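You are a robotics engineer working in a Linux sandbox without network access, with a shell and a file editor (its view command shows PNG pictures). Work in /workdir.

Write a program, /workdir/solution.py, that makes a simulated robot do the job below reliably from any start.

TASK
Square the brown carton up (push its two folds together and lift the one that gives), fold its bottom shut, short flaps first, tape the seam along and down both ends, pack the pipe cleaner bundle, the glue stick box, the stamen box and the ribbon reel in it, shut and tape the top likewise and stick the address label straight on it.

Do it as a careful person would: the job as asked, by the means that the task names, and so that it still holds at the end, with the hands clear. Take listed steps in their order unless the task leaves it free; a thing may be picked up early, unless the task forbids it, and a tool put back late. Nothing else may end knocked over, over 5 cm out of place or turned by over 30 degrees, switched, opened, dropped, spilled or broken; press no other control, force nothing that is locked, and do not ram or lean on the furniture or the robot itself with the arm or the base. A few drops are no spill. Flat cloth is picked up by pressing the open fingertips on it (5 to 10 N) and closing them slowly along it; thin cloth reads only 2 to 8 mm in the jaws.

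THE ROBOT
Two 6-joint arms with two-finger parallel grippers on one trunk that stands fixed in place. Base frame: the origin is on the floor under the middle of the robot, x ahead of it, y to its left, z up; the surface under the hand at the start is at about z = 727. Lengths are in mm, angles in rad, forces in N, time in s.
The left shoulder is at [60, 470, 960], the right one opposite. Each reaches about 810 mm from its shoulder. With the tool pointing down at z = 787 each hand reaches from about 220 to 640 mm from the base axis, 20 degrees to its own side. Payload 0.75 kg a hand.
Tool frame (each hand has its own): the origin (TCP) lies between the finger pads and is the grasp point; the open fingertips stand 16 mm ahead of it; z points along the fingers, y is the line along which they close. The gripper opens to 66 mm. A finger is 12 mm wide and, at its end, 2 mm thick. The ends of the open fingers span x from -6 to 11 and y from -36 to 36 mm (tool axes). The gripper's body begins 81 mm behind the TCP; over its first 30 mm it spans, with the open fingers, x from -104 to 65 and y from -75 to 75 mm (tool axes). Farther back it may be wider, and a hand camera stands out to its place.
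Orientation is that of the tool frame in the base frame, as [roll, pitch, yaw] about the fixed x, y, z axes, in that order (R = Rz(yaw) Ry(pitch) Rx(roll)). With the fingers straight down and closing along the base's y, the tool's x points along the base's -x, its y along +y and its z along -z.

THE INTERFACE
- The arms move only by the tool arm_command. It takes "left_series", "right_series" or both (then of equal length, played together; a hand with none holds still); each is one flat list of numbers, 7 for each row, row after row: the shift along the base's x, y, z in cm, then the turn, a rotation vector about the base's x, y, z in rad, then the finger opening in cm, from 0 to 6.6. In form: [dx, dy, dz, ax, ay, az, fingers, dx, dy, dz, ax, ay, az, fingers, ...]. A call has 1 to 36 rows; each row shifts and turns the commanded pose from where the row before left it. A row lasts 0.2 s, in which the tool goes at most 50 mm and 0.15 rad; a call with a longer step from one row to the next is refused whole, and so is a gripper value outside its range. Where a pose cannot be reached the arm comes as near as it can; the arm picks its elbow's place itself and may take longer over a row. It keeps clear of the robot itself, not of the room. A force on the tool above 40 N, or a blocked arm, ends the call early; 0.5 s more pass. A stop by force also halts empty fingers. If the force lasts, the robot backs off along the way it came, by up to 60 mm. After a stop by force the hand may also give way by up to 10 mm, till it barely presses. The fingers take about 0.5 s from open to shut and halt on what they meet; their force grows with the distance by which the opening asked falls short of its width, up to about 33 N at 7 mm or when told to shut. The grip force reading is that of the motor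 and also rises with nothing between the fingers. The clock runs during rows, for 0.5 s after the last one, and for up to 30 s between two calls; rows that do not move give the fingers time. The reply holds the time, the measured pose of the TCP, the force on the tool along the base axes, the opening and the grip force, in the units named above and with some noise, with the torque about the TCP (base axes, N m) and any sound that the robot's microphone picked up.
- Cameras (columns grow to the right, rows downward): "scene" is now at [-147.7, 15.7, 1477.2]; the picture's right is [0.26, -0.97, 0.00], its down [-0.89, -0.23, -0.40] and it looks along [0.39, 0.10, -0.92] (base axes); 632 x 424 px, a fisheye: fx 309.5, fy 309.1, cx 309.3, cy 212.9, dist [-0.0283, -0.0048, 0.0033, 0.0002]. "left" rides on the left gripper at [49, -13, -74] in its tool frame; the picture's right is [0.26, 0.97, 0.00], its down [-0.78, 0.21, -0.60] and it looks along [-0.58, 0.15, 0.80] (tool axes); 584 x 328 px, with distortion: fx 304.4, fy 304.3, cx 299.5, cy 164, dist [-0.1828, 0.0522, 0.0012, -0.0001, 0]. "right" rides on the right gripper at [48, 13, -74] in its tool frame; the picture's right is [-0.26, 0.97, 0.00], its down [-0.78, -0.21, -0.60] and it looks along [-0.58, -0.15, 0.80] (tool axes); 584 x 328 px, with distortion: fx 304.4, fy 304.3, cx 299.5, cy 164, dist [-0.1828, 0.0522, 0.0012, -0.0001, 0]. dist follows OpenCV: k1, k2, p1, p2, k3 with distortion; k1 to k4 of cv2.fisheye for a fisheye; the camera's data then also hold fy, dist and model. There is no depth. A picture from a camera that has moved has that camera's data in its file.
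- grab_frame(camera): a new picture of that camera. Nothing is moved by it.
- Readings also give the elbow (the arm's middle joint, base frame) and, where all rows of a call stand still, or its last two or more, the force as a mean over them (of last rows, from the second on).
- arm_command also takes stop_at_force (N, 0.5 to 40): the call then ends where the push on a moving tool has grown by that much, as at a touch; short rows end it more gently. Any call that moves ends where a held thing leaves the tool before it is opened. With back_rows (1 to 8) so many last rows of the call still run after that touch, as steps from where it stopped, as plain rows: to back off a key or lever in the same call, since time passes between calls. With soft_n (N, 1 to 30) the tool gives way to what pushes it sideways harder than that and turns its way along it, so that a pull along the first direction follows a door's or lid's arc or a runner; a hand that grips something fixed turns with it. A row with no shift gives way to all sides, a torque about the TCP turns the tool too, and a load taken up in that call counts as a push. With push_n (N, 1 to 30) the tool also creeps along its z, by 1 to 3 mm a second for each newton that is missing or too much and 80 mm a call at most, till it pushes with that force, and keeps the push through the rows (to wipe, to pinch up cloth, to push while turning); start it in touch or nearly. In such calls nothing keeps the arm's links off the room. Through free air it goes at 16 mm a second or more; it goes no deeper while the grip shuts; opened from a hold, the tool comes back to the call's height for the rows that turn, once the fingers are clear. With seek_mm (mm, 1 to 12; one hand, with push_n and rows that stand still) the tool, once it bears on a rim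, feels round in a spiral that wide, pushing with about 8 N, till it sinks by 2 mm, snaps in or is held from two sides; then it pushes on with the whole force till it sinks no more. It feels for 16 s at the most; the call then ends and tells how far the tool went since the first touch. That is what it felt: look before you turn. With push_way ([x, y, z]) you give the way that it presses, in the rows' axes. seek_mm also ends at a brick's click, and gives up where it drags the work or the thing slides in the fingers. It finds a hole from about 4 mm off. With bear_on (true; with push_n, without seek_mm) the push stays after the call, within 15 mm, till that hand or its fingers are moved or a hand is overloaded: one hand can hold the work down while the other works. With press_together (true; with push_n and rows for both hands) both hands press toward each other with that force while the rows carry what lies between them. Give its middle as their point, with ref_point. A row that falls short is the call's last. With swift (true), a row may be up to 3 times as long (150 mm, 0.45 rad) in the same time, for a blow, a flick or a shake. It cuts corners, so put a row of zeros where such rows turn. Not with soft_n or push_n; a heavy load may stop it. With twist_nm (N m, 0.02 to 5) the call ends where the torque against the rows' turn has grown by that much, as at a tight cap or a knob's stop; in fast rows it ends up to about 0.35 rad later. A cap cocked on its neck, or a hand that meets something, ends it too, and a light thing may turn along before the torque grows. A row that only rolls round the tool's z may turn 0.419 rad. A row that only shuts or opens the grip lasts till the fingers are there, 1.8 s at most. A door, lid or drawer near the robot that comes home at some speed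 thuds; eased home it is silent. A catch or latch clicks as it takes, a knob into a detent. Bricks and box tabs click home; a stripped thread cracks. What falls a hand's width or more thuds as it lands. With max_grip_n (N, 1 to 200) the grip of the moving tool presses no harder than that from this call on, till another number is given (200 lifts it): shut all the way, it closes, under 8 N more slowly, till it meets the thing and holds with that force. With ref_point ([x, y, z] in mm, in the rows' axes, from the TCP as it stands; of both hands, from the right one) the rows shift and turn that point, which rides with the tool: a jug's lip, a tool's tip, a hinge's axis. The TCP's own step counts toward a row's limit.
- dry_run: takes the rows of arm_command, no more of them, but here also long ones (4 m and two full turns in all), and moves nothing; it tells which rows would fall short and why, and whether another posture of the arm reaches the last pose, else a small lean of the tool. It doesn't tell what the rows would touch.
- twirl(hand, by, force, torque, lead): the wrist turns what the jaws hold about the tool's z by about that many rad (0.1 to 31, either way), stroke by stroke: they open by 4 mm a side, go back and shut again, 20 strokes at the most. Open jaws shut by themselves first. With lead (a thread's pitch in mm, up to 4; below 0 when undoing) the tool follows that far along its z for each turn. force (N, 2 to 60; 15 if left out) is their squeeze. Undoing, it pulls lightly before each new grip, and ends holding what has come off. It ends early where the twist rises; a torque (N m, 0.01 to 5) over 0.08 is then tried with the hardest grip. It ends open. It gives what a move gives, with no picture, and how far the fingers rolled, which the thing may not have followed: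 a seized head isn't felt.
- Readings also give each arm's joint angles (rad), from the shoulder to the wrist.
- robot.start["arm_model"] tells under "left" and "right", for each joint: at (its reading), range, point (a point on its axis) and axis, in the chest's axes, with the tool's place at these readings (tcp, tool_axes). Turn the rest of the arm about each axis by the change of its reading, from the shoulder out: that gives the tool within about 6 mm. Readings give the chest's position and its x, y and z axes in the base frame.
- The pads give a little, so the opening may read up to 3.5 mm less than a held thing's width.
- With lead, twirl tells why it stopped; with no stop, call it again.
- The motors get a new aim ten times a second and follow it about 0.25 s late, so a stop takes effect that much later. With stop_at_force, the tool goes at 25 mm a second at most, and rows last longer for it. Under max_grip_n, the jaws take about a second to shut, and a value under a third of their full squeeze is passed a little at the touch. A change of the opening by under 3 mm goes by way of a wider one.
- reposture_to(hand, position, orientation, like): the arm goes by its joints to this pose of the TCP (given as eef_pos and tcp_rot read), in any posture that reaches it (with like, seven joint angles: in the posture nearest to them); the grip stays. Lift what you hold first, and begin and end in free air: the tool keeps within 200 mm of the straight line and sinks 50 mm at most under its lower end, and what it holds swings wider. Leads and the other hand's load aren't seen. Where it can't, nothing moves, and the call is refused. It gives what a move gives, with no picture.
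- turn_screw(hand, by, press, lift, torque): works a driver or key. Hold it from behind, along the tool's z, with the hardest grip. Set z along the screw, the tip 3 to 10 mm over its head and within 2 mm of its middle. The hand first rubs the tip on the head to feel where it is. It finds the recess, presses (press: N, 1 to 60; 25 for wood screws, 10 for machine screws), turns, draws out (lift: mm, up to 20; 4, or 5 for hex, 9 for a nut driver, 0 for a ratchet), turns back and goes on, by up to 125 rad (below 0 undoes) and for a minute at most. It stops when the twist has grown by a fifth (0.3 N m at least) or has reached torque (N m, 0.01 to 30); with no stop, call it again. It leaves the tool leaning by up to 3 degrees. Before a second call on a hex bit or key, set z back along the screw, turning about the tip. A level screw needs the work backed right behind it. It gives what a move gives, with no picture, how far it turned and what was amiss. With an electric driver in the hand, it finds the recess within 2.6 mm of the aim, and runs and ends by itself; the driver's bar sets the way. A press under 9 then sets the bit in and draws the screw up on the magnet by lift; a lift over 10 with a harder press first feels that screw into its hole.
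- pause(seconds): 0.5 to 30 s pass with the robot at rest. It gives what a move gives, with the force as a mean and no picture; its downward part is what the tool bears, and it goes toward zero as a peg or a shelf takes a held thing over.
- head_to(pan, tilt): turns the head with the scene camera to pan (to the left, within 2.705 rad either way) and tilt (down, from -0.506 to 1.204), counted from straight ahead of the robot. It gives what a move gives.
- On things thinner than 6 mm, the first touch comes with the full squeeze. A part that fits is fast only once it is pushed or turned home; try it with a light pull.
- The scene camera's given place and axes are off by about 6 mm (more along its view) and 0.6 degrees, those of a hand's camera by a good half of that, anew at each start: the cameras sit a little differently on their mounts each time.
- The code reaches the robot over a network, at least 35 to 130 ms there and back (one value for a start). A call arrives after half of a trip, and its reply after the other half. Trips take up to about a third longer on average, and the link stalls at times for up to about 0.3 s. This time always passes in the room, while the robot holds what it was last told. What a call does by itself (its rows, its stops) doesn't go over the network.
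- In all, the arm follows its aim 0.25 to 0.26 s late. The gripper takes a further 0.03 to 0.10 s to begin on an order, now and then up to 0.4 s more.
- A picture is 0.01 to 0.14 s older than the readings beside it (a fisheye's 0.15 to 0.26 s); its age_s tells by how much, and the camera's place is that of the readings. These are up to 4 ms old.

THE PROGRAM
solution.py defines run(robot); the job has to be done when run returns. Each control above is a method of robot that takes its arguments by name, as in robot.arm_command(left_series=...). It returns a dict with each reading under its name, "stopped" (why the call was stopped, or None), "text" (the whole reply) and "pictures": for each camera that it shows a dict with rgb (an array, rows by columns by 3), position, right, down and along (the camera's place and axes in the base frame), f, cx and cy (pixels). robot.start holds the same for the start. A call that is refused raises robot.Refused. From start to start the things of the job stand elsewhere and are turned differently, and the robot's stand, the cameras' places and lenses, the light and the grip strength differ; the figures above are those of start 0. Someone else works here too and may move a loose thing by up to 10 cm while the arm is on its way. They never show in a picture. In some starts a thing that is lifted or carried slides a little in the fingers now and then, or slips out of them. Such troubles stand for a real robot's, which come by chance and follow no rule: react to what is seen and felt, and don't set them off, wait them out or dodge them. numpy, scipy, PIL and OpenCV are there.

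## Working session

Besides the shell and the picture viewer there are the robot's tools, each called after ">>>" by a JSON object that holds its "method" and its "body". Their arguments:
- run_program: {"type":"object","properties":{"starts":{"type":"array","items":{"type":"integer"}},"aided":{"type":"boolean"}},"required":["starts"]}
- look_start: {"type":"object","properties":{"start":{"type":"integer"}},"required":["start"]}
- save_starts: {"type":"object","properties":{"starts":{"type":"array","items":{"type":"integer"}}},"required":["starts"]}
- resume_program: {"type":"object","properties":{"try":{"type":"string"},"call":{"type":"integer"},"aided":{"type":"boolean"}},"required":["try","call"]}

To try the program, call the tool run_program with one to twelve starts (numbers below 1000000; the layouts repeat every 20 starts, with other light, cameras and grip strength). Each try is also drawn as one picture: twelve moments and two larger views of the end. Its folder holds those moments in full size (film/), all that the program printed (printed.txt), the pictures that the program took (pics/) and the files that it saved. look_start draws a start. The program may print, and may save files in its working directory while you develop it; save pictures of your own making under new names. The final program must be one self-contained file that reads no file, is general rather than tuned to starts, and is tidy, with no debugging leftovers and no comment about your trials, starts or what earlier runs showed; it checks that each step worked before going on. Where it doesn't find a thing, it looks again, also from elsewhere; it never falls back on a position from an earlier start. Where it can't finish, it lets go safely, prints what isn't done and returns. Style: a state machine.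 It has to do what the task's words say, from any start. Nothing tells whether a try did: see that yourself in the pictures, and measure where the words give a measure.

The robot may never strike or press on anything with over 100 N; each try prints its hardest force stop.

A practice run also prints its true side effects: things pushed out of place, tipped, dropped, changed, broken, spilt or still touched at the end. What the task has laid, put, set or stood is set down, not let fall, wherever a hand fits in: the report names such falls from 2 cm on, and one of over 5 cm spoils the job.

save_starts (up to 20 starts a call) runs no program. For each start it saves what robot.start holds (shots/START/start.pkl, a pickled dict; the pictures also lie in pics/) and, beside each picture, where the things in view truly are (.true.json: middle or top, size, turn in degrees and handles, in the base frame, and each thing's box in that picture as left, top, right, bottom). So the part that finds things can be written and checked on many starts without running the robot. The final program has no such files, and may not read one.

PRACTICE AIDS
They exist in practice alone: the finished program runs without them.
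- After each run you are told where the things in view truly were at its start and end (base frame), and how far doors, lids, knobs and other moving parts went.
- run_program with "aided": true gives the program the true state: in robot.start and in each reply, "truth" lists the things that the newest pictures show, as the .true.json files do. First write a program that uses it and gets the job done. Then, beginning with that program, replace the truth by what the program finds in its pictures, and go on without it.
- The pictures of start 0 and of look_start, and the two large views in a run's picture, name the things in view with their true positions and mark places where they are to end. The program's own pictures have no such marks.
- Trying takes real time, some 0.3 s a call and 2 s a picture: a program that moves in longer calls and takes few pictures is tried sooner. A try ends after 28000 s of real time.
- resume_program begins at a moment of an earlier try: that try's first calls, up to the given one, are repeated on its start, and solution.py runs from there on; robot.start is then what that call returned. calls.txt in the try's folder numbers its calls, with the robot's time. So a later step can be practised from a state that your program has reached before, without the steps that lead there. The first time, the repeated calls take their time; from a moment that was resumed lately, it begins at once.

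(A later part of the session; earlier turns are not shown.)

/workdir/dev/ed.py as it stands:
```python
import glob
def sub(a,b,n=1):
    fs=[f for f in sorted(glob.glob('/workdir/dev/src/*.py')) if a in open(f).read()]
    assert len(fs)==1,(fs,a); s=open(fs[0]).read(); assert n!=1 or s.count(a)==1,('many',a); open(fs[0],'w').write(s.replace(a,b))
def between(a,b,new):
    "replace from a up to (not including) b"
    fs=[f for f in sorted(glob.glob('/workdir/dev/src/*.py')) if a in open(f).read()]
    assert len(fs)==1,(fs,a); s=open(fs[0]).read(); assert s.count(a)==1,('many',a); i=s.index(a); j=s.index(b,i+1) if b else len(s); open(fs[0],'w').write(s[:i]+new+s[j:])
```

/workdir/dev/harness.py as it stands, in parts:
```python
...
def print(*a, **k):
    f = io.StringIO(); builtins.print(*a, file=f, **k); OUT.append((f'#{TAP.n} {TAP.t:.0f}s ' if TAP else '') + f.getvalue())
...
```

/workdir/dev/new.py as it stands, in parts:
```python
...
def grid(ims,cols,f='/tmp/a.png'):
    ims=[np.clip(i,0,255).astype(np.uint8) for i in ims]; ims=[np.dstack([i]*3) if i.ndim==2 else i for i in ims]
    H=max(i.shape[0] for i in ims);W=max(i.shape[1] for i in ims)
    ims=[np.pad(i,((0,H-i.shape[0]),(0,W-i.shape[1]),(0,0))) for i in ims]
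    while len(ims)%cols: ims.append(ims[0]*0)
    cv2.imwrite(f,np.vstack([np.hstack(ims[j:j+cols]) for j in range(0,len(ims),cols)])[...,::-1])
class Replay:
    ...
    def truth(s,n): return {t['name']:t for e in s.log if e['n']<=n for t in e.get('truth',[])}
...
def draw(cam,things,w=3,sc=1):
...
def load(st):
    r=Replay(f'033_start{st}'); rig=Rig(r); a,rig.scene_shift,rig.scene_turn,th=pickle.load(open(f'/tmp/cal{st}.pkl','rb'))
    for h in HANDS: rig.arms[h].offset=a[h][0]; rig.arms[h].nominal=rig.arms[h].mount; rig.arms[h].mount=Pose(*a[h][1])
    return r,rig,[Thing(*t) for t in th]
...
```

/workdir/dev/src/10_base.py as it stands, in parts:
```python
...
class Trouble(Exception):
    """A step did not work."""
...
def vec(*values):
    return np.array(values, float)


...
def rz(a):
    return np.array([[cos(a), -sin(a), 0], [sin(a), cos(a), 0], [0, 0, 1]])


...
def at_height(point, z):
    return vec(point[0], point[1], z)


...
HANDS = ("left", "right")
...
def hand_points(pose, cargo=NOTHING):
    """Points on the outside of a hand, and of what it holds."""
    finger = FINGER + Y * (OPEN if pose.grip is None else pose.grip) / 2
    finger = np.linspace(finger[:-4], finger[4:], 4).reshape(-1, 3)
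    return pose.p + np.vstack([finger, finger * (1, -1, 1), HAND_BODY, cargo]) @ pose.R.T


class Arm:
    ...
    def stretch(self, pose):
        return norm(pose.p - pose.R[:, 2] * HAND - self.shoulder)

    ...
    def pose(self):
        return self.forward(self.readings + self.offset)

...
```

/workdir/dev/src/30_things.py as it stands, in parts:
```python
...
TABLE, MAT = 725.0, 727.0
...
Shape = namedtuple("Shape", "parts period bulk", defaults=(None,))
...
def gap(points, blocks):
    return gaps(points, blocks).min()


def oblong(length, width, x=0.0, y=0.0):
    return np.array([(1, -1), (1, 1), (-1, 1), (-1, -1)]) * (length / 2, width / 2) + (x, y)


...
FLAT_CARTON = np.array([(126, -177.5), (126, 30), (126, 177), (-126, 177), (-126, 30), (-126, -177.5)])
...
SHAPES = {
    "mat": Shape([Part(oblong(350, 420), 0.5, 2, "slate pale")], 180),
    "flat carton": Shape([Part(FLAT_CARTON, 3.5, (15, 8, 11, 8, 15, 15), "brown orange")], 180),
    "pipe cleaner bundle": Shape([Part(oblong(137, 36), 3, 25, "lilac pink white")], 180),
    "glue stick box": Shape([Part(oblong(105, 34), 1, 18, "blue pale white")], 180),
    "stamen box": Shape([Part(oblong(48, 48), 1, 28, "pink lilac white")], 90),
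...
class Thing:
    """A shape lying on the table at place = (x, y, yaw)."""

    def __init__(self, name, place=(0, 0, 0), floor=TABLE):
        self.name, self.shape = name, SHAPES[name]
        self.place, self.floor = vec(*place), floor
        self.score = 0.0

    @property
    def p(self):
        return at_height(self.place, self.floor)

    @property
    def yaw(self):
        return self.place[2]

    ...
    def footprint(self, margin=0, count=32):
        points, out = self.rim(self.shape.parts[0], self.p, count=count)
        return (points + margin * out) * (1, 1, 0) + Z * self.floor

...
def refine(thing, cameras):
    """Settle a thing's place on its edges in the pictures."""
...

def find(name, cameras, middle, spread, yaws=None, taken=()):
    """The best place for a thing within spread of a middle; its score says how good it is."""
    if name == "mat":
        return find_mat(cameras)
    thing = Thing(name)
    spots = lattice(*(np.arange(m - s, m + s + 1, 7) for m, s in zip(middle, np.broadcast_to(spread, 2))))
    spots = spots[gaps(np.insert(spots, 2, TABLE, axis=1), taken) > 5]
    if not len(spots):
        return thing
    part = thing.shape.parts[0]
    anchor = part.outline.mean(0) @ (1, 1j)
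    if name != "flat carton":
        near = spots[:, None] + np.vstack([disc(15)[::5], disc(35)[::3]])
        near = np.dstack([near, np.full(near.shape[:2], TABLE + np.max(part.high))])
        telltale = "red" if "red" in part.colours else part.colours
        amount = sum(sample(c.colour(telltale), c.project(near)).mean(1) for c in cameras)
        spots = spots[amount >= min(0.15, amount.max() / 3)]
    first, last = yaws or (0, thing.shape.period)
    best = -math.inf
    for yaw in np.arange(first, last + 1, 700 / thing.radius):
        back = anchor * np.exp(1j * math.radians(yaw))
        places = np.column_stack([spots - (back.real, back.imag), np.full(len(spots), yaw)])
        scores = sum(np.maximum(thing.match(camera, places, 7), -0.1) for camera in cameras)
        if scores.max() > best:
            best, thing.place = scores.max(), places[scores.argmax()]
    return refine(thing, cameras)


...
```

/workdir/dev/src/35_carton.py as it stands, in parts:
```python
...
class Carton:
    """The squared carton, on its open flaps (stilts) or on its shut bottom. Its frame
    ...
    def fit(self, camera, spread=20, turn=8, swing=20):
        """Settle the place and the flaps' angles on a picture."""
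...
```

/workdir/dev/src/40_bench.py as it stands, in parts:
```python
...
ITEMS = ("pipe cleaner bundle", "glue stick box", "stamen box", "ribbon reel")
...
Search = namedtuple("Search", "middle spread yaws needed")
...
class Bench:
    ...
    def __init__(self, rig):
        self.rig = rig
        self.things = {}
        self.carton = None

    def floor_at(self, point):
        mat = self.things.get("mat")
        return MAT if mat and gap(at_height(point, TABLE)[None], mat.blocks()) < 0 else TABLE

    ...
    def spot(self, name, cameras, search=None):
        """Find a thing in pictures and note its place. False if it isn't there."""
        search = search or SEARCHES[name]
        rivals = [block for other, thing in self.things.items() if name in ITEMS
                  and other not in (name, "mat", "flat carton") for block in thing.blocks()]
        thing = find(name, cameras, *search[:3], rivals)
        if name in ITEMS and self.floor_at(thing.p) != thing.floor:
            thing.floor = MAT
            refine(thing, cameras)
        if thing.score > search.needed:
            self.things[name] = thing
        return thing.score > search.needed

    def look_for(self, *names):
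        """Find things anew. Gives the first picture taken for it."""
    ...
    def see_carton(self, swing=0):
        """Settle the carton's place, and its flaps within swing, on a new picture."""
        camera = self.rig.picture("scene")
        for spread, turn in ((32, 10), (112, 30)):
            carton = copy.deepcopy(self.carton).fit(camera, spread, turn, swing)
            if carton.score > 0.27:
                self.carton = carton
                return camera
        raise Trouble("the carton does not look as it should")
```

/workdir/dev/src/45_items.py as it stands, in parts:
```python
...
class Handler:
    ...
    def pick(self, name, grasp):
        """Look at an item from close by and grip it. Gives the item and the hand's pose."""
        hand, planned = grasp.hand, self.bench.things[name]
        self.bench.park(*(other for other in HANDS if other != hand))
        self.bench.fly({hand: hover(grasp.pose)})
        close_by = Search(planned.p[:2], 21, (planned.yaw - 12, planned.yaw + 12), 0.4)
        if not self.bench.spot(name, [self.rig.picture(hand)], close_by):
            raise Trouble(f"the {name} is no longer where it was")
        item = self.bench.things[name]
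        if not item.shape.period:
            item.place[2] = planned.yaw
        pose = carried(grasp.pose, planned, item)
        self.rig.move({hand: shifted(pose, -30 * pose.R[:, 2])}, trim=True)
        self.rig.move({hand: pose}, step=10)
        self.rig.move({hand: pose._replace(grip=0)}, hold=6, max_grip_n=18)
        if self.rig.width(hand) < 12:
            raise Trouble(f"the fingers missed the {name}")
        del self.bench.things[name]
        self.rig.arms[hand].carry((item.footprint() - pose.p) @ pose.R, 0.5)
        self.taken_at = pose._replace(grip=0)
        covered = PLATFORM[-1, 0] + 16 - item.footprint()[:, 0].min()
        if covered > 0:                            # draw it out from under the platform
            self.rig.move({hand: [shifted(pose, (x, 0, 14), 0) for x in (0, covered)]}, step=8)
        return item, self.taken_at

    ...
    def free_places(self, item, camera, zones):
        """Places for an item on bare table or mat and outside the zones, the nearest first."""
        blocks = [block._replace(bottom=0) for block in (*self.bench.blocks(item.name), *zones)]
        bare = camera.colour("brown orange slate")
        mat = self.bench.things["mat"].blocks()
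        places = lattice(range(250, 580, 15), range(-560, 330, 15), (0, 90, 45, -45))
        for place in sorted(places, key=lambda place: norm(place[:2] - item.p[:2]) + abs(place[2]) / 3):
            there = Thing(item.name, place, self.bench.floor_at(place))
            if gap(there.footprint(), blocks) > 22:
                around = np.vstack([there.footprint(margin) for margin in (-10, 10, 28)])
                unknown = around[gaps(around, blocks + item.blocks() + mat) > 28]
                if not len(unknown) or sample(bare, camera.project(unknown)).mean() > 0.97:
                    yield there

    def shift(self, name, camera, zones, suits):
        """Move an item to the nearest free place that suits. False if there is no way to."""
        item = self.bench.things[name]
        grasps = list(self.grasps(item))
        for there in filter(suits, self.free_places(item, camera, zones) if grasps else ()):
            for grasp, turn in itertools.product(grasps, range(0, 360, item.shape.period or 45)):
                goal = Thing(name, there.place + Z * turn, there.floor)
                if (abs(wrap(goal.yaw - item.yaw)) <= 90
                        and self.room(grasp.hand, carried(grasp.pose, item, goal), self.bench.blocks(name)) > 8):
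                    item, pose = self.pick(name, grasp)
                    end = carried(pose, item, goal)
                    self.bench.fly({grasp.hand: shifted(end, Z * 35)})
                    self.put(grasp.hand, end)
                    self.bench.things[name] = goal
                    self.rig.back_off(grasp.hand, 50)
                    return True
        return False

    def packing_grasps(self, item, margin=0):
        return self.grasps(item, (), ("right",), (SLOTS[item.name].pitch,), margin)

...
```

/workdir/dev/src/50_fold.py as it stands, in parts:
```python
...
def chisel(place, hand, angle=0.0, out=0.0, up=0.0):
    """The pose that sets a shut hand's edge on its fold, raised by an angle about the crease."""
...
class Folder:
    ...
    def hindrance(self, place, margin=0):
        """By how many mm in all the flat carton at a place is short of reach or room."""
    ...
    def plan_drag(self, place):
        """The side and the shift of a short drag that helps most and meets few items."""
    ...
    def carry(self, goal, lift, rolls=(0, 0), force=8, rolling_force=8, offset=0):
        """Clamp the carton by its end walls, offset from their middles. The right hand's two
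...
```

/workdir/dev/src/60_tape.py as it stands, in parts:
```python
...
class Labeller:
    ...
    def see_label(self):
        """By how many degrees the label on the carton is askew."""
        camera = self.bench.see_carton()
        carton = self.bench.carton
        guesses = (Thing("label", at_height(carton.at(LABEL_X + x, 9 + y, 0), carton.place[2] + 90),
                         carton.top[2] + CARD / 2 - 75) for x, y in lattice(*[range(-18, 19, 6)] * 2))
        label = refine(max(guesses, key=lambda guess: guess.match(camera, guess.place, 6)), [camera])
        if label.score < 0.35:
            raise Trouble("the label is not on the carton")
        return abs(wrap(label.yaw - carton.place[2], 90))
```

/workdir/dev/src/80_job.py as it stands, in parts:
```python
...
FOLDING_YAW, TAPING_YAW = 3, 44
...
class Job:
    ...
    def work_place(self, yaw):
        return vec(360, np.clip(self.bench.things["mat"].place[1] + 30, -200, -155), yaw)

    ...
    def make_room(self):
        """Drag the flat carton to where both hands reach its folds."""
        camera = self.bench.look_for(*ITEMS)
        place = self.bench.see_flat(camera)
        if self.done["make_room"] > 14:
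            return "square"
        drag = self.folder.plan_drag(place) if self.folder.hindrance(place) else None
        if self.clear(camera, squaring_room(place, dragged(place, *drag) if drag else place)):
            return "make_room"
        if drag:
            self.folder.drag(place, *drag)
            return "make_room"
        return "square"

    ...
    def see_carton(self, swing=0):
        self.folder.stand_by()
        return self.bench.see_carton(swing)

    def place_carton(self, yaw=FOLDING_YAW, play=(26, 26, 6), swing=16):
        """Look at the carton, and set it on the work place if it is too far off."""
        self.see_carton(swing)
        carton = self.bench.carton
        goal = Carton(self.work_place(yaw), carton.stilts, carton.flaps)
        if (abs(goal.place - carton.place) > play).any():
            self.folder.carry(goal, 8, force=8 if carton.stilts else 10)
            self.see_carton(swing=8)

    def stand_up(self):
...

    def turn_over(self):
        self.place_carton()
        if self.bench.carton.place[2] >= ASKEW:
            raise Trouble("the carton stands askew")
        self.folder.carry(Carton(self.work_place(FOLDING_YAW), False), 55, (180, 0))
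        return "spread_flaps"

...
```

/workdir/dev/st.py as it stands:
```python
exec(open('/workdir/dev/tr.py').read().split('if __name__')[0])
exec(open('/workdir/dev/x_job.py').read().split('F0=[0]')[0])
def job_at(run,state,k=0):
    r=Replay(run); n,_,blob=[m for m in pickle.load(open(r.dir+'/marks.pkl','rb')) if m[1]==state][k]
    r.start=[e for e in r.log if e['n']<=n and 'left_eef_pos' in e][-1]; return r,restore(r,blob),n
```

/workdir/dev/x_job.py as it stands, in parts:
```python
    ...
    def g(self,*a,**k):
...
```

```bash
cd /workdir/dev; grep -n "find(\|Thing(" src/*.py mock3.py mock_more.py | grep -v "^src/30"; cat > /tmp/e.py <<'E'
exec(open('/workdir/dev/ed.py').read())
sub('''    """A shape lying on the table at place = (x, y, yaw)."""

    def __init__(self, name, place=(0, 0, 0), floor=TABLE):
        self.name, self.shape = name, SHAPES[name]
        self.place, self.floor = vec(*place), floor
        self.score = 0.0
''','''    """A shape lying on the table at place = (x, y, yaw), or tipped onto its side there."""

    def __init__(self, name, place=(0, 0, 0), floor=TABLE, tipped=False):
        self.name, self.shape, self.tipped = name, SHAPES[name], tipped
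        self.place, self.floor = vec(*place), floor
        self.score = 0.0
        if tipped:
            length, width, height = self.size
            self.shape = Shape([self.shape.parts[0]._replace(outline=oblong(length, height), high=width)], 180)
''')
sub('''def find(name, cameras, middle, spread, yaws=None, taken=()):''','''def find(name, cameras, middle, spread, yaws=None, taken=(), tipped=False):''')
sub('''    thing = Thing(name)
    spots''','''    thing = Thing(name, tipped=tipped)
    spots''')
sub('''        self.things = {}
        self.carton = None
''','''        self.things, self.tipped = {}, dict.fromkeys(SHAPES, False)
        self.carton = None
''')
sub('''        thing = find(name, cameras, *search[:3], rivals)
        if name in ITEMS and self.floor_at(thing.p) != thing.floor:
            thing.floor = MAT
            refine(thing, cameras)
        if thing.score > search.needed:
            self.things[name] = thing
        return thing.score > search.needed
''','''        stances = [(self.tipped[name], search.yaws, search.needed)]
        if name in ITEMS:
            stances.append((not self.tipped[name], None, search.needed + 0.25))
        for tipped, yaws, needed in stances:
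            thing = find(name, cameras, search.middle, search.spread, yaws, rivals, tipped)
            if name in ITEMS and self.floor_at(thing.p) != thing.floor:
                thing.floor = MAT
                refine(thing, cameras)
            if thing.score > needed:
                self.things[name], self.tipped[name] = thing, tipped
                return True
        return False
''')
sub('''        item = self.bench.things[name]
        if not item.shape.period:''','''        item = self.bench.things[name]
        if item.tipped != planned.tipped:
            raise Trouble(f"the {name} has tipped over")
        if not item.shape.period:''')
sub('''Thing(item.name, place, self.bench.floor_at(place))''','''Thing(item.name, place, self.bench.floor_at(place), item.tipped)''')
sub('''Thing(name, there.place + Z * turn, there.floor)''','''Thing(name, there.place + Z * turn, there.floor, item.tipped)''')
sub('''        for spread, turn in ((32, 10), (112, 30)):
            carton = copy.deepcopy(self.carton).fit(camera, spread, turn, swing)
            if carton.score > 0.27:
''','''        for spread, turn, needed in ((32, 10, 0.26), (112, 30, 0.26), (32, 10, 0.21)):
            carton = copy.deepcopy(self.carton).fit(camera, spread, turn, swing)
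            if carton.score > needed:
''')
sub('''        self.see_carton(swing)
        carton = self.bench.carton
        goal = Carton(self.work_place(yaw), carton.stilts, carton.flaps)
        if (abs(goal.place - carton.place) > play).any():
            self.folder.carry(goal, 8, force=8 if carton.stilts else 10)
            self.see_carton(swing=8)
''','''        self.see_carton(swing)
        carton = self.bench.carton
        if self.misplaced(yaw, play):
            self.folder.carry(Carton(self.work_place(yaw), carton.stilts, carton.flaps), 8,
                              force=8 if carton.stilts else 10)
            self.see_carton(min(swing, 8))
''')
sub('''    def place_carton(''','''    def misplaced(self, yaw, play):
        return (abs(self.work_place(yaw) - self.bench.carton.place) > play).any()

    def place_carton(''')
sub('''    def turn_over(self):
        self.place_carton()''','''    def turn_over(self):
        self.place_carton(swing=0)''')
sub('''        self.bench.see_carton()
        for _ in self.loose:''','''        self.bench.see_carton()
        if self.misplaced(FOLDING_YAW, (36, 36, 12)):
            self.place_carton(swing=0)
            camera = self.bench.look_for(*self.loose)
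        for _ in self.loose:''')
E
python3 /tmp/e.py; cat x_job.py | head -60
```

```text
src/40_bench.py:102:        thing = find(name, cameras, *search[:3], rivals)
src/40_bench.py:123:        guesses = (flat.place, find(flat.name, [camera], *SEARCHES[flat.name][:3]).place)
src/45_items.py:96:            there = Thing(item.name, place, self.bench.floor_at(place))
src/45_items.py:109:                goal = Thing(name, there.place + Z * turn, there.floor)
src/50_fold.py:62:            5 * (margin - gap(Thing("flat carton", place).footprint(count=100), blocks)),
src/60_tape.py:327:        guesses = (Thing("label", at_height(carton.at(LABEL_X + x, 9 + y, 0), carton.place[2] + 90),
mock3.py:10:    else: m=find('mat',[Camera(s['pictures']['scene'])],(400,-230),(130,220),(0,0)).place; W['mat']=vec(round((m[0]-3)/50)*50+3,round((m[1]+30)/50)*50-30,0)
mock3.py:43:def _spot(b,name,cams,search=None): p=b.rig.robot.W[name]; b.things[name]=Thing(name,p,b.floor_at(p) if name in ITEMS else TABLE); return True
def carton_line(T):
    o=[]
    for n,t in T.items():
        if n.startswith('brown carton') and 'now' in t and t['n']>=TAP.n-1 and ('flap' in n and abs(t['now'])>1.5 or 'wall' in n and 'back' not in n): o.append(''.join(w[0] for w in n.split()[2:])+f"={t['now']:.0f}")
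    return ' '.join(sorted(o))
def fresh(): return {n:t for n,t in TAP.T.items() if t['n']>=TAP.n-1}
def watch(cls,name,after=None,before=None):
    f=getattr(cls,name)
    def g(self,*a,**k):
        if before: before(self,*a,**k)
        r=None
        try: r=f(self,*a,**k); return r
        finally:
            if after:
                try: after(self,r,*a,**k)
                except Exception as e: 
                    if TAP.T: print('watch',name,repr(e))
    setattr(cls,name,g)
def snap(job):
    rig=job.rig; keep=rig.robot,rig.reply; rig.robot=rig.reply=None
    def plain(v):
        if isinstance(v,(Job,Rig,Arm,Bench,Thing,Carton)): return ('obj',type(v).__name__,{k:plain(x) for k,x in v.__dict__.items() if not(k in('rig','bench') and not isinstance(v,Job)) and not hasattr(x,'bench')})
        if isinstance(v,tuple) and hasattr(v,'_fields'): return ('nt',type(v).__name__,[plain(x) for x in v])
        if type(v) is dict: return {k:plain(x) for k,x in v.items()}
        if type(v) is list: return [plain(x) for x in v]
        return v
    d=plain(job); d[2]['_sub']={k:{a:plain(b) for a,b in x.__dict__.items() if a not in('rig','bench')} for k,x in job.__dict__.items() if hasattr(x,'bench')}
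    rig.robot,rig.reply=keep; TAP.marks.append((TAP.n,job.state,pickle.dumps(d)))
def restore(tap,blob):
    def live(v):
        if isinstance(v,tuple) and v[:1]==('obj',): o=object.__new__(globals()[v[1]]); o.__dict__.update({k:live(x) for k,x in v[2].items()}); return o
        if isinstance(v,tuple) and v[:1]==('nt',): return globals()[v[1]](*map(live,v[2]))
        if type(v) is dict: return {k:live(x) for k,x in v.items()}
        if type(v) is list: return [live(x) for x in v]
        return v
    old=live(pickle.loads(blob)); old.rig.robot=tap; old.rig.take(tap.start if 'left_eef_pos' in tap.start else tap.pause(seconds=.5))
    keep=Rig; globals()['Rig']=lambda r:old.rig; job=Job(tap); globals()['Rig']=keep
    job.bench.__dict__.update(old.__dict__.pop('bench').__dict__)
    for t in job.bench.things.values(): t.shape=SHAPES[t.name]
    for k,d in old.__dict__.pop('_sub').items(): getattr(job,k).__dict__.update(d)
    job.__dict__.update(old.__dict__); return job
F0=[0]
class Halt(BaseException): pass
def main(tap):
    states=[n for n,f in Job.__dict__.items() if callable(f) and f.__code__.co_argcount==1 and n not in('run','let_go','report','see_carton') and n[0]!='_']
    def enter(job,*a):
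        snap(job)
        if job.state==globals().get('STOP') or sum(job.failures.values())>=globals().get('FAILS',99)+F0[0] or TAP.t>globals().get('TMAX',2500): raise Halt
    for n in states: watch(Job,n,lambda job,r,n=n:print('==',n,'->',r,carton_line(TAP.T)),enter)
    def spotted(b,r,name,cams,search=None):
        e=perr(TAP.T,b.things[name]) if r and TAP.T else ZERO
        if not r or search or abs(e).max()>(7 if TAP.n>45 else 25): print('  spot',name,r,len(cams),*([e,round(b.things[name].score,2)] if r else []))
    watch(Bench,'spot',spotted)
    def fitted(c,r,*a,**k):
        if not isinstance(c,Tube): print('  fit',c.place,'err',c.place-true_box(fresh()),round(c.score,2),[int(a) for a in c.flaps.values()])
    watch(Carton,'fit',fitted)
    watch(Bench,'see_tube',lambda b,r:print('  tube',b.carton.place,b.carton.angle,round(b.carton.score,2)))
    watch(Bench,'see_flat',lambda b,r,c:print('  flat',r,'err',r-true_place(TAP.T,'flat carton')))
    watch(Folder,'drag',lambda f,r,place,side,shift:print('  drag',place,side,shift[:2],'plan',dragged(place,side,shift),'got',true_place(TAP.T,'flat carton') if TAP.T else ''))
    watch(Handler,'pick',lambda h,r,name,g:print('  pick',name,g.hand,g.pose.p,h.rig.width(g.hand)))
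```

```bash
cd /workdir/dev; sed -i "s/for t in job.bench.things.values(): t.shape=SHAPES\[t.name\]/for t in job.bench.things.values(): t.tipped=getattr(t,'tipped',False); t.shape=Thing(t.name,tipped=t.tipped).shape/" x_job.py
cat > /tmp/t4.py <<'E'
exec(open('/workdir/dev/st.py').read())
r=Replay('060_start30'); marks=[(m[0],m[1]) for m in pickle.load(open(r.dir+'/marks.pkl','rb'))]; print([m for m in marks if m[0]>250]); print([f for f in r.frames if f[0]>255])
k=[m for m in marks if m[1]=='pack']; 
r,job,n=job_at('060_start30','pack',len(k)-3); ims=[]
for m,c in r.frames:
    if m>272:
        cam=r.pic(job.rig,m); b=job.bench
        if c=='scene': ok=b.spot('stamen box',[cam])
        else:
            p=b.things['stamen box']; ok=b.spot('stamen box',[cam],Search(p.p[:2],21,(p.yaw-12,p.yaw+12),0.4))
        t=b.things['stamen box']; T=r.truth(m)['stamen box']
        print(m,c,ok,t.tipped,t.place,round(t.score,2),T.get('middle',T.get('top')),T.get('turn'),T['size'])
        if c!='scene': ims.append(draw(cam,[t]))
print([(g.hand,g.pose.p) for g in job.handler.packing_grasps(t)][:3])
grid(ims[:4],2)
E
python3 /tmp/t4.py
```

```text
[(262, 'check_packed'), (264, 'pack'), (277, 'pack'), (287, 'pack'), (297, 'pack'), (307, 'pack')]
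[(264, 'right'), (266, 'scene'), (267, 'scene'), (269, 'left'), (279, 'scene'), (280, 'scene'), (282, 'left'), (289, 'scene'), (290, 'scene'), (292, 'left'), (299, 'scene'), (300, 'scene'), (302, 'left')]
279 scene True False [251.9 144.4 -12.7] 0.56 None None [48.0, 48.0, 28.0]
280 scene True False [252.  144.4 -12.6] 0.56 None None [48.0, 48.0, 28.0]
282 left True True [251.9 137.8  75.5] 0.99 None None [48.0, 48.0, 28.0]
289 scene True True [250.6 137.9  76. ] 0.74 None None [48.0, 48.0, 28.0]
290 scene True True [250.6 137.8  75.5] 0.74 None None [48.0, 48.0, 28.0]
292 left True True [251.6 138.2  75.3] 0.94 None None [48.0, 48.0, 28.0]
299 scene True True [250.6 137.7  76.4] 0.74 None None [48.0, 48.0, 28.0]
300 scene True True [250.6 137.6  75.5] 0.74 None None [48.0, 48.0, 28.0]
302 left True True [252.1 138.1  75.8] 1.0 None None [48.0, 48.0, 28.0]
[('right', array([249.3, 127.1, 776.9])), ('right', array([252.7, 126.2, 776.5]))]
```

View /tmp/a.png

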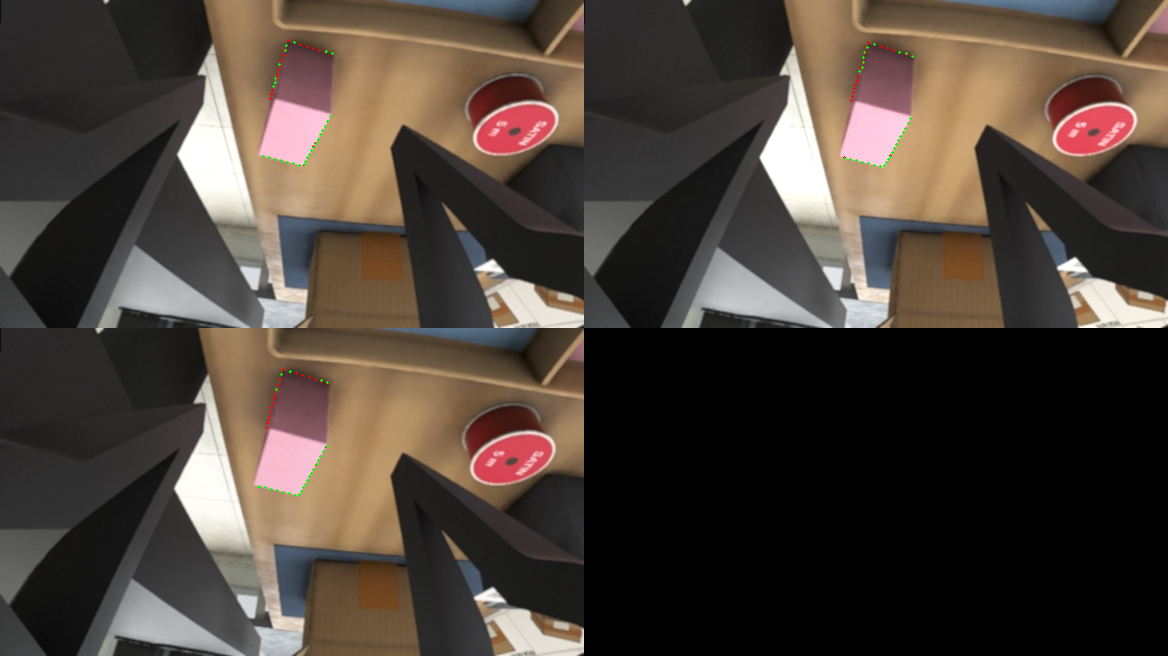

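```bash
cd /workdir/dev; cat > /tmp/e.py <<'E'
exec(open('/workdir/dev/ed.py').read())
between('''        stances = [(self.tipped[name]''','''    def look_for(''','''
        def best(tipped, yaws=None):
            thing = find(name, cameras, search.middle, search.spread, yaws, rivals, tipped)
            if name in ITEMS and self.floor_at(thing.p) != thing.floor:
                thing.floor = MAT
                refine(thing, cameras)
            return thing

        thing = best(self.tipped[name], search.yaws)
        if name in ITEMS and (thing.tipped or thing.score < search.needed):
            other = best(not thing.tipped)
            if other.score > 0.2 + max(search.needed, best(thing.tipped).score):
                thing = other
        if thing.score > search.needed:
            self.things[name], self.tipped[name] = thing, thing.tipped
        return thing.score > search.needed

''')
E
python3 /tmp/e.py; python3 /tmp/t4.py | tail -10; sed -n '/def spot/,/def look_for/p' src/40_bench.py | tail -8; ./pr 060_start20 150 | grep "==" | awk '{printf "%s %s %s; ", $1,$2,$4}'; echo; ./pr 060_start11 150 | grep "==" | awk '{printf "%s %s %s; ", $1,$2,$4}'
```

```text
279 scene True False [251.9 144.4 -12.7] 0.56 None None [48.0, 48.0, 28.0]
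280 scene True False [252.  144.4 -12.6] 0.56 None None [48.0, 48.0, 28.0]
282 left True True [251.9 137.8  75.5] 0.99 None None [48.0, 48.0, 28.0]
289 scene True True [250.6 137.9  76. ] 0.74 None None [48.0, 48.0, 28.0]
290 scene True True [250.6 137.8  75.5] 0.74 None None [48.0, 48.0, 28.0]
292 left True True [251.6 138.2  75.3] 0.94 None None [48.0, 48.0, 28.0]
299 scene True True [250.6 137.7  76.4] 0.74 None None [48.0, 48.0, 28.0]
300 scene True True [250.6 137.6  75.5] 0.74 None None [48.0, 48.0, 28.0]
302 left True True [252.1 138.1  75.8] 1.0 None None [48.0, 48.0, 28.0]
[('right', array([249.3, 127.1, 776.9])), ('right', array([252.7, 126.2, 776.5]))]
            other = best(not thing.tipped)
            if other.score > 0.2 + max(search.needed, best(thing.tipped).score):
                thing = other
        if thing.score > search.needed:
            self.things[name], self.tipped[name] = thing, thing.tipped
        return thing.score > search.needed

    def look_for(self, *names):
#31 63s survey; #43 98s make_room; #55 130s make_room; #67 161s make_room; #79 192s make_room; #91 224s make_room; #103 257s make_room; #115 290s make_room; #127 323s make_room; #139 355s make_room; #151 388s make_room; #163 421s make_room; #175 452s make_room; #187 484s make_room; #199 516s make_room; #211 548s make_room; #216 562s make_room; #236 612s square; #239 617s check_square; #257 668s stand_up; #259 674s check_standing; #265 690s fold_short_flaps; #285 738s fold_long_flaps; #291 758s crease_long_flaps; #304 779s turn_for_taping; #314 804s fetch_gun; #358 889s tape; #364 907s return_gun; #366 910s check_gun; #373 928s check_tape; #398 980s turn_over; #406 997s spread_flaps; #408 1001s spread_flaps; #431 1061s pack; #433 1066s check_packed; #457 1125s pack; #459 1129s check_packed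; #473 1151s pack; #491 1187s pack; #494 1197s check_packed; #512 1231s pack; #514 1235s check_packed; #520 1258s fold_short_flaps; #539 1308s fold_long_flaps; #545 1328s crease_long_flaps; #559 1349s turn_for_taping; #569 1374s fetch_gun; #614 1459s tape; #620 1477s return_gun; #623 1481s check_gun; #629 1497s check_tape; #672 1574s stick_label; #674 1580s check_label; 
#31 64s survey; #40 84s make_room; #49 102s make_room; #58 122s make_room; #60 127s make_room; #76 171s square; #79 176s check_square; #92 212s stand_up; #94 216s check_square; #103 273s square; #106 278s check_square; #115 311s square; #118 316s check_square; #133 360s stand_up; #135 366s check_standing; #141 384s fold_short_flaps; #161 433s fold_long_flaps; #167 454s crease_long_flaps; #180 475s turn_for_taping; #188 500s fetch_gun; #232 588s tape; #238 607s return_gun; #240 611s check_gun; #246 627s check_tape; #270 680s turn_over; #277 696s spread_flaps; #279 700s spread_flaps; #293 724s pack; #310 759s pack; #313 768s check_packed; #327 791s pack; #345 824s pack; #347 828s check_packed; #361 854s pack; #379 892s pack; #382 902s check_packed; #396 930s pack; #414 964s pack; #416 968s check_packed; #422 990s fold_short_flaps; #443 1042s fold_long_flaps; #449 1062s crease_long_flaps; #463 1085s turn_for_taping; #471 1110s fetch_gun; #515 1197s tape; #521 1217s return_gun; #523 1221s check_gun; #528 1236s check_tape; #569 1310s stick_label; #571 1315s check_label; 
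```

```bash
cd /workdir/dev; ./pr 060_start20 170 | sed -n 1,22p; echo; ./pr 060_start11 170 | sed -n 1,26p;  echo; ./pr 060_start34 170 | sed -n 1,30p
```

```text
#3 6s   spot glue stick box False 1
#31 63s   spot tape gun True 1 [-0.1 -1.2 -0.4] 0.94
#31 63s == survey -> make_room rw=2
#33 70s   spot glue stick box False 1
#36 78s   flat [ 335.9 -293.5  -32.4] err [-1.  -3.1  0.6]
#43 98s   drag [ 335.9 -293.5  -32.4] -1 [120.   0.] plan [ 414.1 -276.   -13. ] got [ 371.6 -271.4    2. ]
#43 98s == make_room -> make_room lw=2
#45 105s   spot glue stick box False 1
#48 112s   flat [ 370.5 -275.8    1.2] err [-1.1 -4.4 -0.8]
#55 130s   drag [ 370.5 -275.8    1.2] 1 [-20.   0.] plan [ 358.6 -275.4    4.6] got [ 355.4 -270.8    5. ]
#55 130s == make_room -> make_room lw=2
#57 136s   spot glue stick box False 1
#60 143s   flat [ 356.1 -274.4    3.9] err [ 0.8 -3.6 -1.1]
#67 161s   drag [ 356.1 -274.4    3.9] -1 [ 0. 20.] plan [ 355.6 -254.4    4.1] got [ 356.1 -248.7    4. ]
#67 161s == make_room -> make_room lw=2 rw=2
#69 167s   spot glue stick box False 1
#72 174s   flat [ 357.6 -251.9    3.9] err [ 1.4 -3.3 -0.1]
#79 192s   drag [ 357.6 -251.9    3.9] 1 [  0. -20.] plan [ 358.1 -271.9    4.1] got [ 359.1 -272.7    4. ]
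#79 192s == make_room -> make_room lw=2
#81 198s   spot glue stick box False 1
#84 205s   flat [ 359.6 -275.9    3.4] err [ 0.5 -3.2 -0.6]
#91 224s   drag [ 359.6 -275.9    3.4] -1 [ 0. 20.] plan [ 359.1 -255.9    3.6] got [ 359.9 -254.5    3. ]

#31 64s   spot tape gun True 1 [ 1.4 -2.1 -0.1] 1.0
#31 64s == survey -> make_room lw=2 rw=2
#33 70s   flat [ 452.8 -164.2   21.4] err [ 2.9 -5.5 -0.6]
#40 84s   drag [ 452.8 -164.2   21.4] -1 [ 0. 40.] plan [ 446.9 -126.7   24.2] got [ 447.7 -115.5   23. ]
#40 84s == make_room -> make_room lw=2 rw=2
#42 88s   flat [ 451.3 -122.1   22.3] err [ 3.6 -6.7 -0.7]
#49 102s   drag [ 451.3 -122.1   22.3] -1 [ 0. 20.] plan [ 448.3 -103.4   23.7] got [445.7 -93.5  23. ]
#49 102s == make_room -> make_room lw=2 rw=2
#51 106s   spot ribbon reel True 1 [8.5 0.4 0. ] 1.0
#51 106s   flat [449.8 -98.9  22.7] err [ 4.1 -5.4 -0.3]
#58 122s   drag [449.8 -98.9  22.7] 1 [ 20. -20.] plan [ 465.6 -120.6   20.7] got [ 473.8 -121.7   22. ]
#58 122s == make_room -> make_room lw=2 rw=2
#60 127s   spot ribbon reel True 1 [8.6 0.5 0. ] 1.0
#60 127s   flat [ 478.3 -128.1   21.2] err [ 4.5 -6.4 -0.8]
#60 127s == make_room -> square 
#76 171s == square -> check_square lw=83 rw=83
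#79 176s   tube [ 480.3 -130.1   21.5] 82 0.42
#79 176s == check_square -> stand_up lw=83 rw=83
#81 185s   spot ribbon reel True 1 [12.9  3.   0. ] 0.91
#83 190s   tube [ 480.3 -130.1   21.5] 82 0.42
#92 212s == stand_up -> check_square lw=53 rw=53
#94 216s   tube [ 354.  -150.     6.5] 56 0.41
#94 216s == check_square -> square lw=53 rw=53
#103 273s == square -> check_square lw=72 rw=72
#106 278s   tube [ 360.5 -149.5    5.5] 74 0.41
#106 278s == check_square -> square lw=74 rw=74

#31 66s   spot tape gun True 1 [-1.9  3.8  0.3] 0.89
#31 66s == survey -> make_room rw=2
#33 74s   flat [ 339.  -333.    -9.3] err [ 1.7 -0.3  0.7]
#35 84s   spot pipe cleaner bundle True 1 [-1.6  3.1  1. ] 0.6
#38 89s   pick pipe cleaner bundle left [392.5 -74.  752.6] 38.9
#44 98s   put [400.   88.6 752.6]
#45 99s == make_room -> make_room lw=2 rw=2
#47 103s   spot ribbon reel True 1 [7.1 3.1 0. ] 0.94
#47 103s   flat [ 337.2 -333.8  -10.3] err [-0.1 -1.1 -0.3]
#52 115s   TEXT [] stopped in row 4 (right hand): the force on the tool passed its limit at 40 N (the readings are from after the stop); the commanded pose is now the mea
#52 115s   drag [ 337.2 -333.8  -10.3] -1 [20. 40.] plan [ 351.8 -292.9   -8. ] got [ 343.9 -329.2  -11. ]
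#52 115s == make_room -> None lw=2 rw=2
#52 115s make_room: stopped in row 4 (right hand): the force on the tool passed its limit at 40 N (the readings are from after the stop); the commanded pose is now the me
#59 124s   spot ribbon reel True 1 [7.2 3.1 0. ] 0.9
#59 124s   flat [ 344.6 -326.   -11. ] err [-1.2 -0.8  0. ]
#66 138s   drag [ 344.6 -326.   -11. ] -1 [20. 40.] plan [ 359.4 -285.1   -8.7] got [ 354.5 -297.9   -7. ]
#66 138s == make_room -> make_room lw=2 rw=2
#68 140s   spot ribbon reel True 1 [7.1 3.  0. ] 0.85
#68 140s   flat [ 354.9 -299.6   -7. ] err [ 0.4 -1.6  0. ]
#68 140s == make_room -> square rw=2
#80 166s == square -> None lw=2 rw=2
#80 166s square: the carton stayed flat
#87 178s   spot glue stick box True 1 [7.1 2.2 0.1] 0.71
#87 178s   spot ribbon reel True 1 [7.3 3.1 0. ] 0.93
#87 178s   flat [ 358.4 -304.3   -6.3] err [2.3 0.2 1.7]
#87 178s == make_room -> square rw=2
#93 193s == square -> None lw=2 rw=2
#93 193s square: a finger slipped past its fold
#100 205s   spot ribbon reel True 1 [7.4 2.8 0. ] 0.95
#100 205s   flat [ 363.  -264.9  -12.4] err [ 1.  -0.6  0.6]
```

```bash
cd /workdir/dev; cat > /tmp/t5.py <<'E'
exec(open('/workdir/dev/st.py').read())
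def parts(self,place,margin=0):
    outline = at_height(place, MAT) + np.insert(FLAT_CARTON, 2, 0, axis=1) @ rz(place[2]).T
    blocks = self.bench.blocks("flat carton", *ITEMS)
    beyond = max(self.rig.arms["left"].stretch(chisel(place, "left", angle)) - most for angle, most in ((0, 572), (48, 588)))
    return vec(margin + beyond, margin + 192 - outline[:, 0].min(),5 * (margin - gap(Thing("flat carton", place).footprint(count=100), blocks)),*(3 - gap(hand_points(chisel(place, hand, 1, 12 + margin)), blocks) for hand in HANDS))
for run,ks in (('060_start20',(2,3,4,5,6,15)),('060_start11',(1,2,3)),('060_start34',(2,3,4,5))):
  for k in ks:
    r,job,n=job_at(run,'make_room',k); p=job.bench.things['flat carton'].place; print(run,k,p,parts(job.folder,p))
  print({n:t.place for n,t in job.bench.things.items() if n not in ITEMS})
E
python3 /tmp/t5.py; python3 tr.py 060_start34 48 54 | cut -c1-200; python3 tr.py 060_start34 69 94 | cut -c1-200
```

```text
060_start20 2 [ 358.6 -275.4    4.6] [ -36.7  -26.8 -191.2   -9.8    1.4]
060_start20 3 [ 355.6 -254.4    4.1] [ -55.9  -25.2 -160.4   -9.8    1.4]
060_start20 4 [ 358.1 -271.9    4.1] [ -39.5  -27.7 -195.9   -9.8    1.4]
060_start20 5 [ 359.1 -255.9    3.6] [ -52.4  -30.3 -170.2   -9.8    1.4]
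060_start20 6 [ 349.8 -256.8    6.3] [ -58.3  -13.1 -124.   -11.4    1.4]
060_start20 15 [ 385.2 -285.6    6.1] [ -16.   -49.2 -269.4   -9.8    1.4]
{'mat': array([ 352.5, -279.8,    0. ]), 'flat carton': array([ 385.2, -285.6,    6.1]), 'label': array([464.9,  23.5,  -6. ]), 'tape gun': array([ 531.4, -646.2,    5.6])}
060_start11 1 [ 446.9 -126.7   24.2] [-125.   -67.5 -265.8  -23.4    0.4]
060_start11 2 [ 448.3 -103.4   23.7] [-140.   -69.8 -263.1  -13.4   -2.3]
060_start11 3 [ 465.6 -120.6   20.7] [-109.5  -93.  -205.1  -14.5   -0.9]
{'mat': array([ 455.5, -132. ,   -0.2]), 'flat carton': array([ 465.6, -120.6,   20.7]), 'label': array([484.5, 230.3,  -2.5]), 'tape gun': array([ 610.9, -476.9,    9.9])}
060_start34 2 [ 337.2 -333.8  -10.3] [ 24.2  10.5 -10.4 -47.1 -41.5]
060_start34 3 [ 359.4 -285.1   -8.7] [ -10.7  -16.  -141.5  -26.   -49.3]
060_start34 4 [ 354.9 -299.6   -7. ] [  -4.5  -16.3 -141.9  -38.5  -41.9]
060_start34 5 [ 358.4 -304.3   -6.3] [  -0.2  -21.8 -168.8  -40.   -39.7]
{'mat': array([ 402.1, -327.5,    0.2]), 'flat carton': array([ 358.4, -304.3,   -6.3]), 'label': array([552.2,  25.8, -23.6]), 'tape gun': array([ 602.5, -669.8,   12.3])}
 48  109 L[222.4 527.7 1035.4] F[0 0 0] w66 R[312.1 -470.1 770.5] F[-2 0 2] w0 C[ 350 -259  729] y-10 t0 lw=2
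 49  110 L[222.8 527.8 1036. ] F[1 0 -2] w66 R[316.1 -467.7 747.1] F[0 0 2] w0 C[ 350 -259  729] y-10 t0 lw=2
 50  112 L[222.7 528.1 1036. ] F[1 0 -2] w66 R[314.5 -466.8 737.4] F[-6 -3 26] w0 C[ 350 -259  732] y-10 t2 lw=2
 51  113 L[222.7 528.1 1036. ] F[0 0 0] w66 R[314.5 -466.8 737.4] F[-7 -5 26] w0 C[ 350 -259  732] y-10 t2 lw=2
 52  115 L[222.7 528. 1036. ] F[0 -1 -1] w66 R[321.3 -459.5 737.9] F[1 2 2] w0 C[ 359 -252  732] y-11 t2 lw=2
 53  116 L[222.7 528. 1036. ] F[-1 -1 1] w66 R[321.3 -459.5 737.9] F[1 1 3] w0 C[ 359 -252  732] y-11 t2 lw=2
 54  118 L[222.7 528. 1036. ] F[0 -1 0] w66 R[321.3 -459.5 737.9] F[2 1 3] w0 C[ 359 -252  732] y-11 t2 lw=2
 69  148 L[373. -105.4 757.5] F[-2 5 2] w0 R[330.7 -493.  768.4] F[-3 1 2] w0 C[ 363 -224  729] y-7 t0 lw=2
 70  149 L[376. -110.1 759.2] F[-3 6 1] w0 R[332.1 -493.8 766.8] F[-2 1 2] w0 C[ 363 -224  729] y-7 t0 lw=2
 71  150 L[378. -109.5 731.2] F[-4 5 2] w0 R[333.3 -493.6 735.3] F[-1 0 2] w0 C[ 363 -224  729] y-7 t0 lw=2
 72  152 L[380.3 -118.  730.2] F[-4 6 2] w0 R[331.6 -481.4 733.2] F[2 -1 0] w0 C[ 363 -227  729] y-7 t0 lw=2
 73  153 L[378.7 -108.2 727.6] F[5 -7 -4] w0 R[329. -491.3 735.3] F[0 0 -5] w0 C[ 363 -227  729] y-7 t0 lw=2
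 74  154 L[378.8 -118.7 732.7] F[-4 7 2] w0 R[333.6 -480.8 736.3] F[2 -2 -4] w0 C[ 363 -227  729] y-7 t0 lw=2
 75  155 L[377.8 -109.6 725.7] F[5 -7 -4] w0 R[331.8 -491.4 736.7] F[-1 1 0] w0 C[ 363 -227  729] y-7 t0 lw=2
 76  157 L[380.8 -119.2 731.3] F[-4 7 2] w0 R[332.8 -482.2 735.8] F[2 -2 -1] w0 C[ 363 -228  729] y-8 t0 lw=2
 77  158 L[381.6 -122.2 730.6] F[-3 22 6] w0 R[329.7 -479.8 735.9] F[0 -17  0] w0 C[ 364 -230  729] y-8 t0 lw=2
 78  160 L[382.3 -122.4 731.2] F[-2 21 5] w0 R[329.7 -479.2 753. ] F[1 -17 -3] w0 C[ 365 -230  734] y-8 t3 lw=2
 79  163 L[382.8 -122.3 730.9] F[-2 19 10] w0 R[334.3 -470.5 812.1] F[-3 -18  0] w0 C[ 366 -228  751] y-7 t12 lw=2
 80  166 L[378.7 -105.2 726.6] F[6 -7 -4] w0 R[330.5 -494.5 736.6] F[-2 2 1] w0 C[ 366 -230  729] y-8 t0 lw=2
 81  168 L[378.3 -104.7 726. ] F[5 -7 -3] w0 R[330.3 -494.6 736.5] F[-2 2 2] w0 C[ 366 -230  729] y-8 t0 lw=2
 82  169 L[379. -104.3 726.9] F[3 -5 -3] w6 R[330.9 -495.2 736.8] F[-1 1 1] w0 C[ 366 -230  729] y-8 t0 lw=2
 83  170 L[375.7 -78.5 768.3] F[4 -5 -3] w6 R[330.9 -495.2 736.8] F[-1 0 1] w0 C[ 366 -230  729] y-8 t0 lw=2
 84  172 L[375.6 -78.1 768.8] F[3 -6 -4] w6 R[329.9 -495.1 736.5] F[0 1 1] w6 C[ 366 -230  729] y-8 t0 lw=2
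 85  173 L[375.6 -78.1 768.8] F[3 -5 -2] w6 R[326. -516.  779.3] F[0 1 -3] w6 C[ 366 -230  729] y-8 t0 lw=2
 86  178 L[225.3 527.1 1033.6] F[-2 -1 -2] w66 R[223.7 -530. 1033.5] F[0 0 -2] w66 C[ 366 -230  729] y-8 t0 rw=2
 88  186 L[377.7 -110.4 764.2] F[-3 4 1] w0 R[337.2 -497.1 766.5] F[-3 1 1] w0 C[ 366 -230  729] y-8 t0 lw=2
 89  187 L[379.7 -113.6 764.1] F[-4 6 2] w0 R[337.1 -497.  765.6] F[-2 1 1] w0 C[ 366 -230  729] y-8 t0 lw=2
 90  189 L[379.1 -113.7 730.6] F[-4 5 2] w0 R[338.1 -498.5 737.8] F[0 0 2] w0 C[ 366 -230  729] y-8 t0 lw=2
 91  190 L[381.9 -120.8 731.5] F[-4 6 3] w0 R[338.8 -487.1 737.1] F[2 0 0] w0 C[ 366 -231  729] y-8 t0 lw=2
 92  192 L[333.9 -154.5 737.4] F[0 0 0] w0 R[331.9 -463.2 738.7] F[1 -1 -2] w0 C[ 367 -213  729] y-8 t0 lw=2
 93  193 L[375.8 -114.1 735.5] F[4 -8 0] w0 R[335.1 -501.3 738.1] F[-2 1 1] w0 C[ 378 -197  729] y-12 t0 lw=2
 94  195 L[375.6 -113.9 735. ] F[3 -6 0] w0 R[335.5 -501.5 737.7] F[-2 2 2] w0 C[ 379 -196  729] y-12 t0 lw=2
```

```bash
cd /workdir/dev; cat > /tmp/e.py <<'E'
exec(open('/workdir/dev/ed.py').read())
sub('''        drag = self.folder.plan_drag(place) if self.folder.hindrance(place) else None
''','''        drag = self.folder.plan_drag(place) if self.folder.hindrance(place) > self.done["make_room"] else None
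''')
E
python3 /tmp/e.py; time PERT=1 bash mk 2>&1 | cut -c1-220 | tail -45
```

```text
0: t=1051 ..... pick70:r-plat=1.4 withdraw265:r-leaf=-8.3
1: t=1011 ...
2: t=1072 ..... pick79:l-plat=-18.7 carry188:r-leaf=-7.1
3: t=999 ...
4: t=1104 ....... carry185:r-tape=-3.8 carry187:r-tape=-3.9 carry188:r-tape=-2.5 carry176:r-tape=-0.6
5: t=1099 ......... pick70:r-pipe=-0.2 pick70:r-plat=0.6 pick71:r-plat=0.6
6: t=1021 ...... pick70:l-labe=1.0 shift116:l-labe=0.1
7: t=1011 .... pick70:r-stam=1.1
8: t=1050 ....
9: t=1103 ..........
10: t=1162 ..............
11: t=1065 .....
12: t=1011 ....
13: t=1017 .... square136:l-pipe=0.6 square140:l-pipe=-2.1 square141:l-pipe=1.3 peel294:l-leaf=0.9
14: t=978 .. peel294:l-leaf=0.8 peel295:l-leaf=0.8
15: t=1010 .... carry188:r-tape=0.4
16: t=1035 ......
17: t=1032 ....
18: t=995 ....
19: t=1003 .... carry187:r-tape=0.4 carry188:r-tape=-2.3 carry176:r-tape=1.7
real	4m9.526s
user	8m6.220s
sys	0m1.711s
```

```bash
cd /workdir/dev; ./bld fails=6 tmax=1800 roll=1
```

```text
(no output)
```

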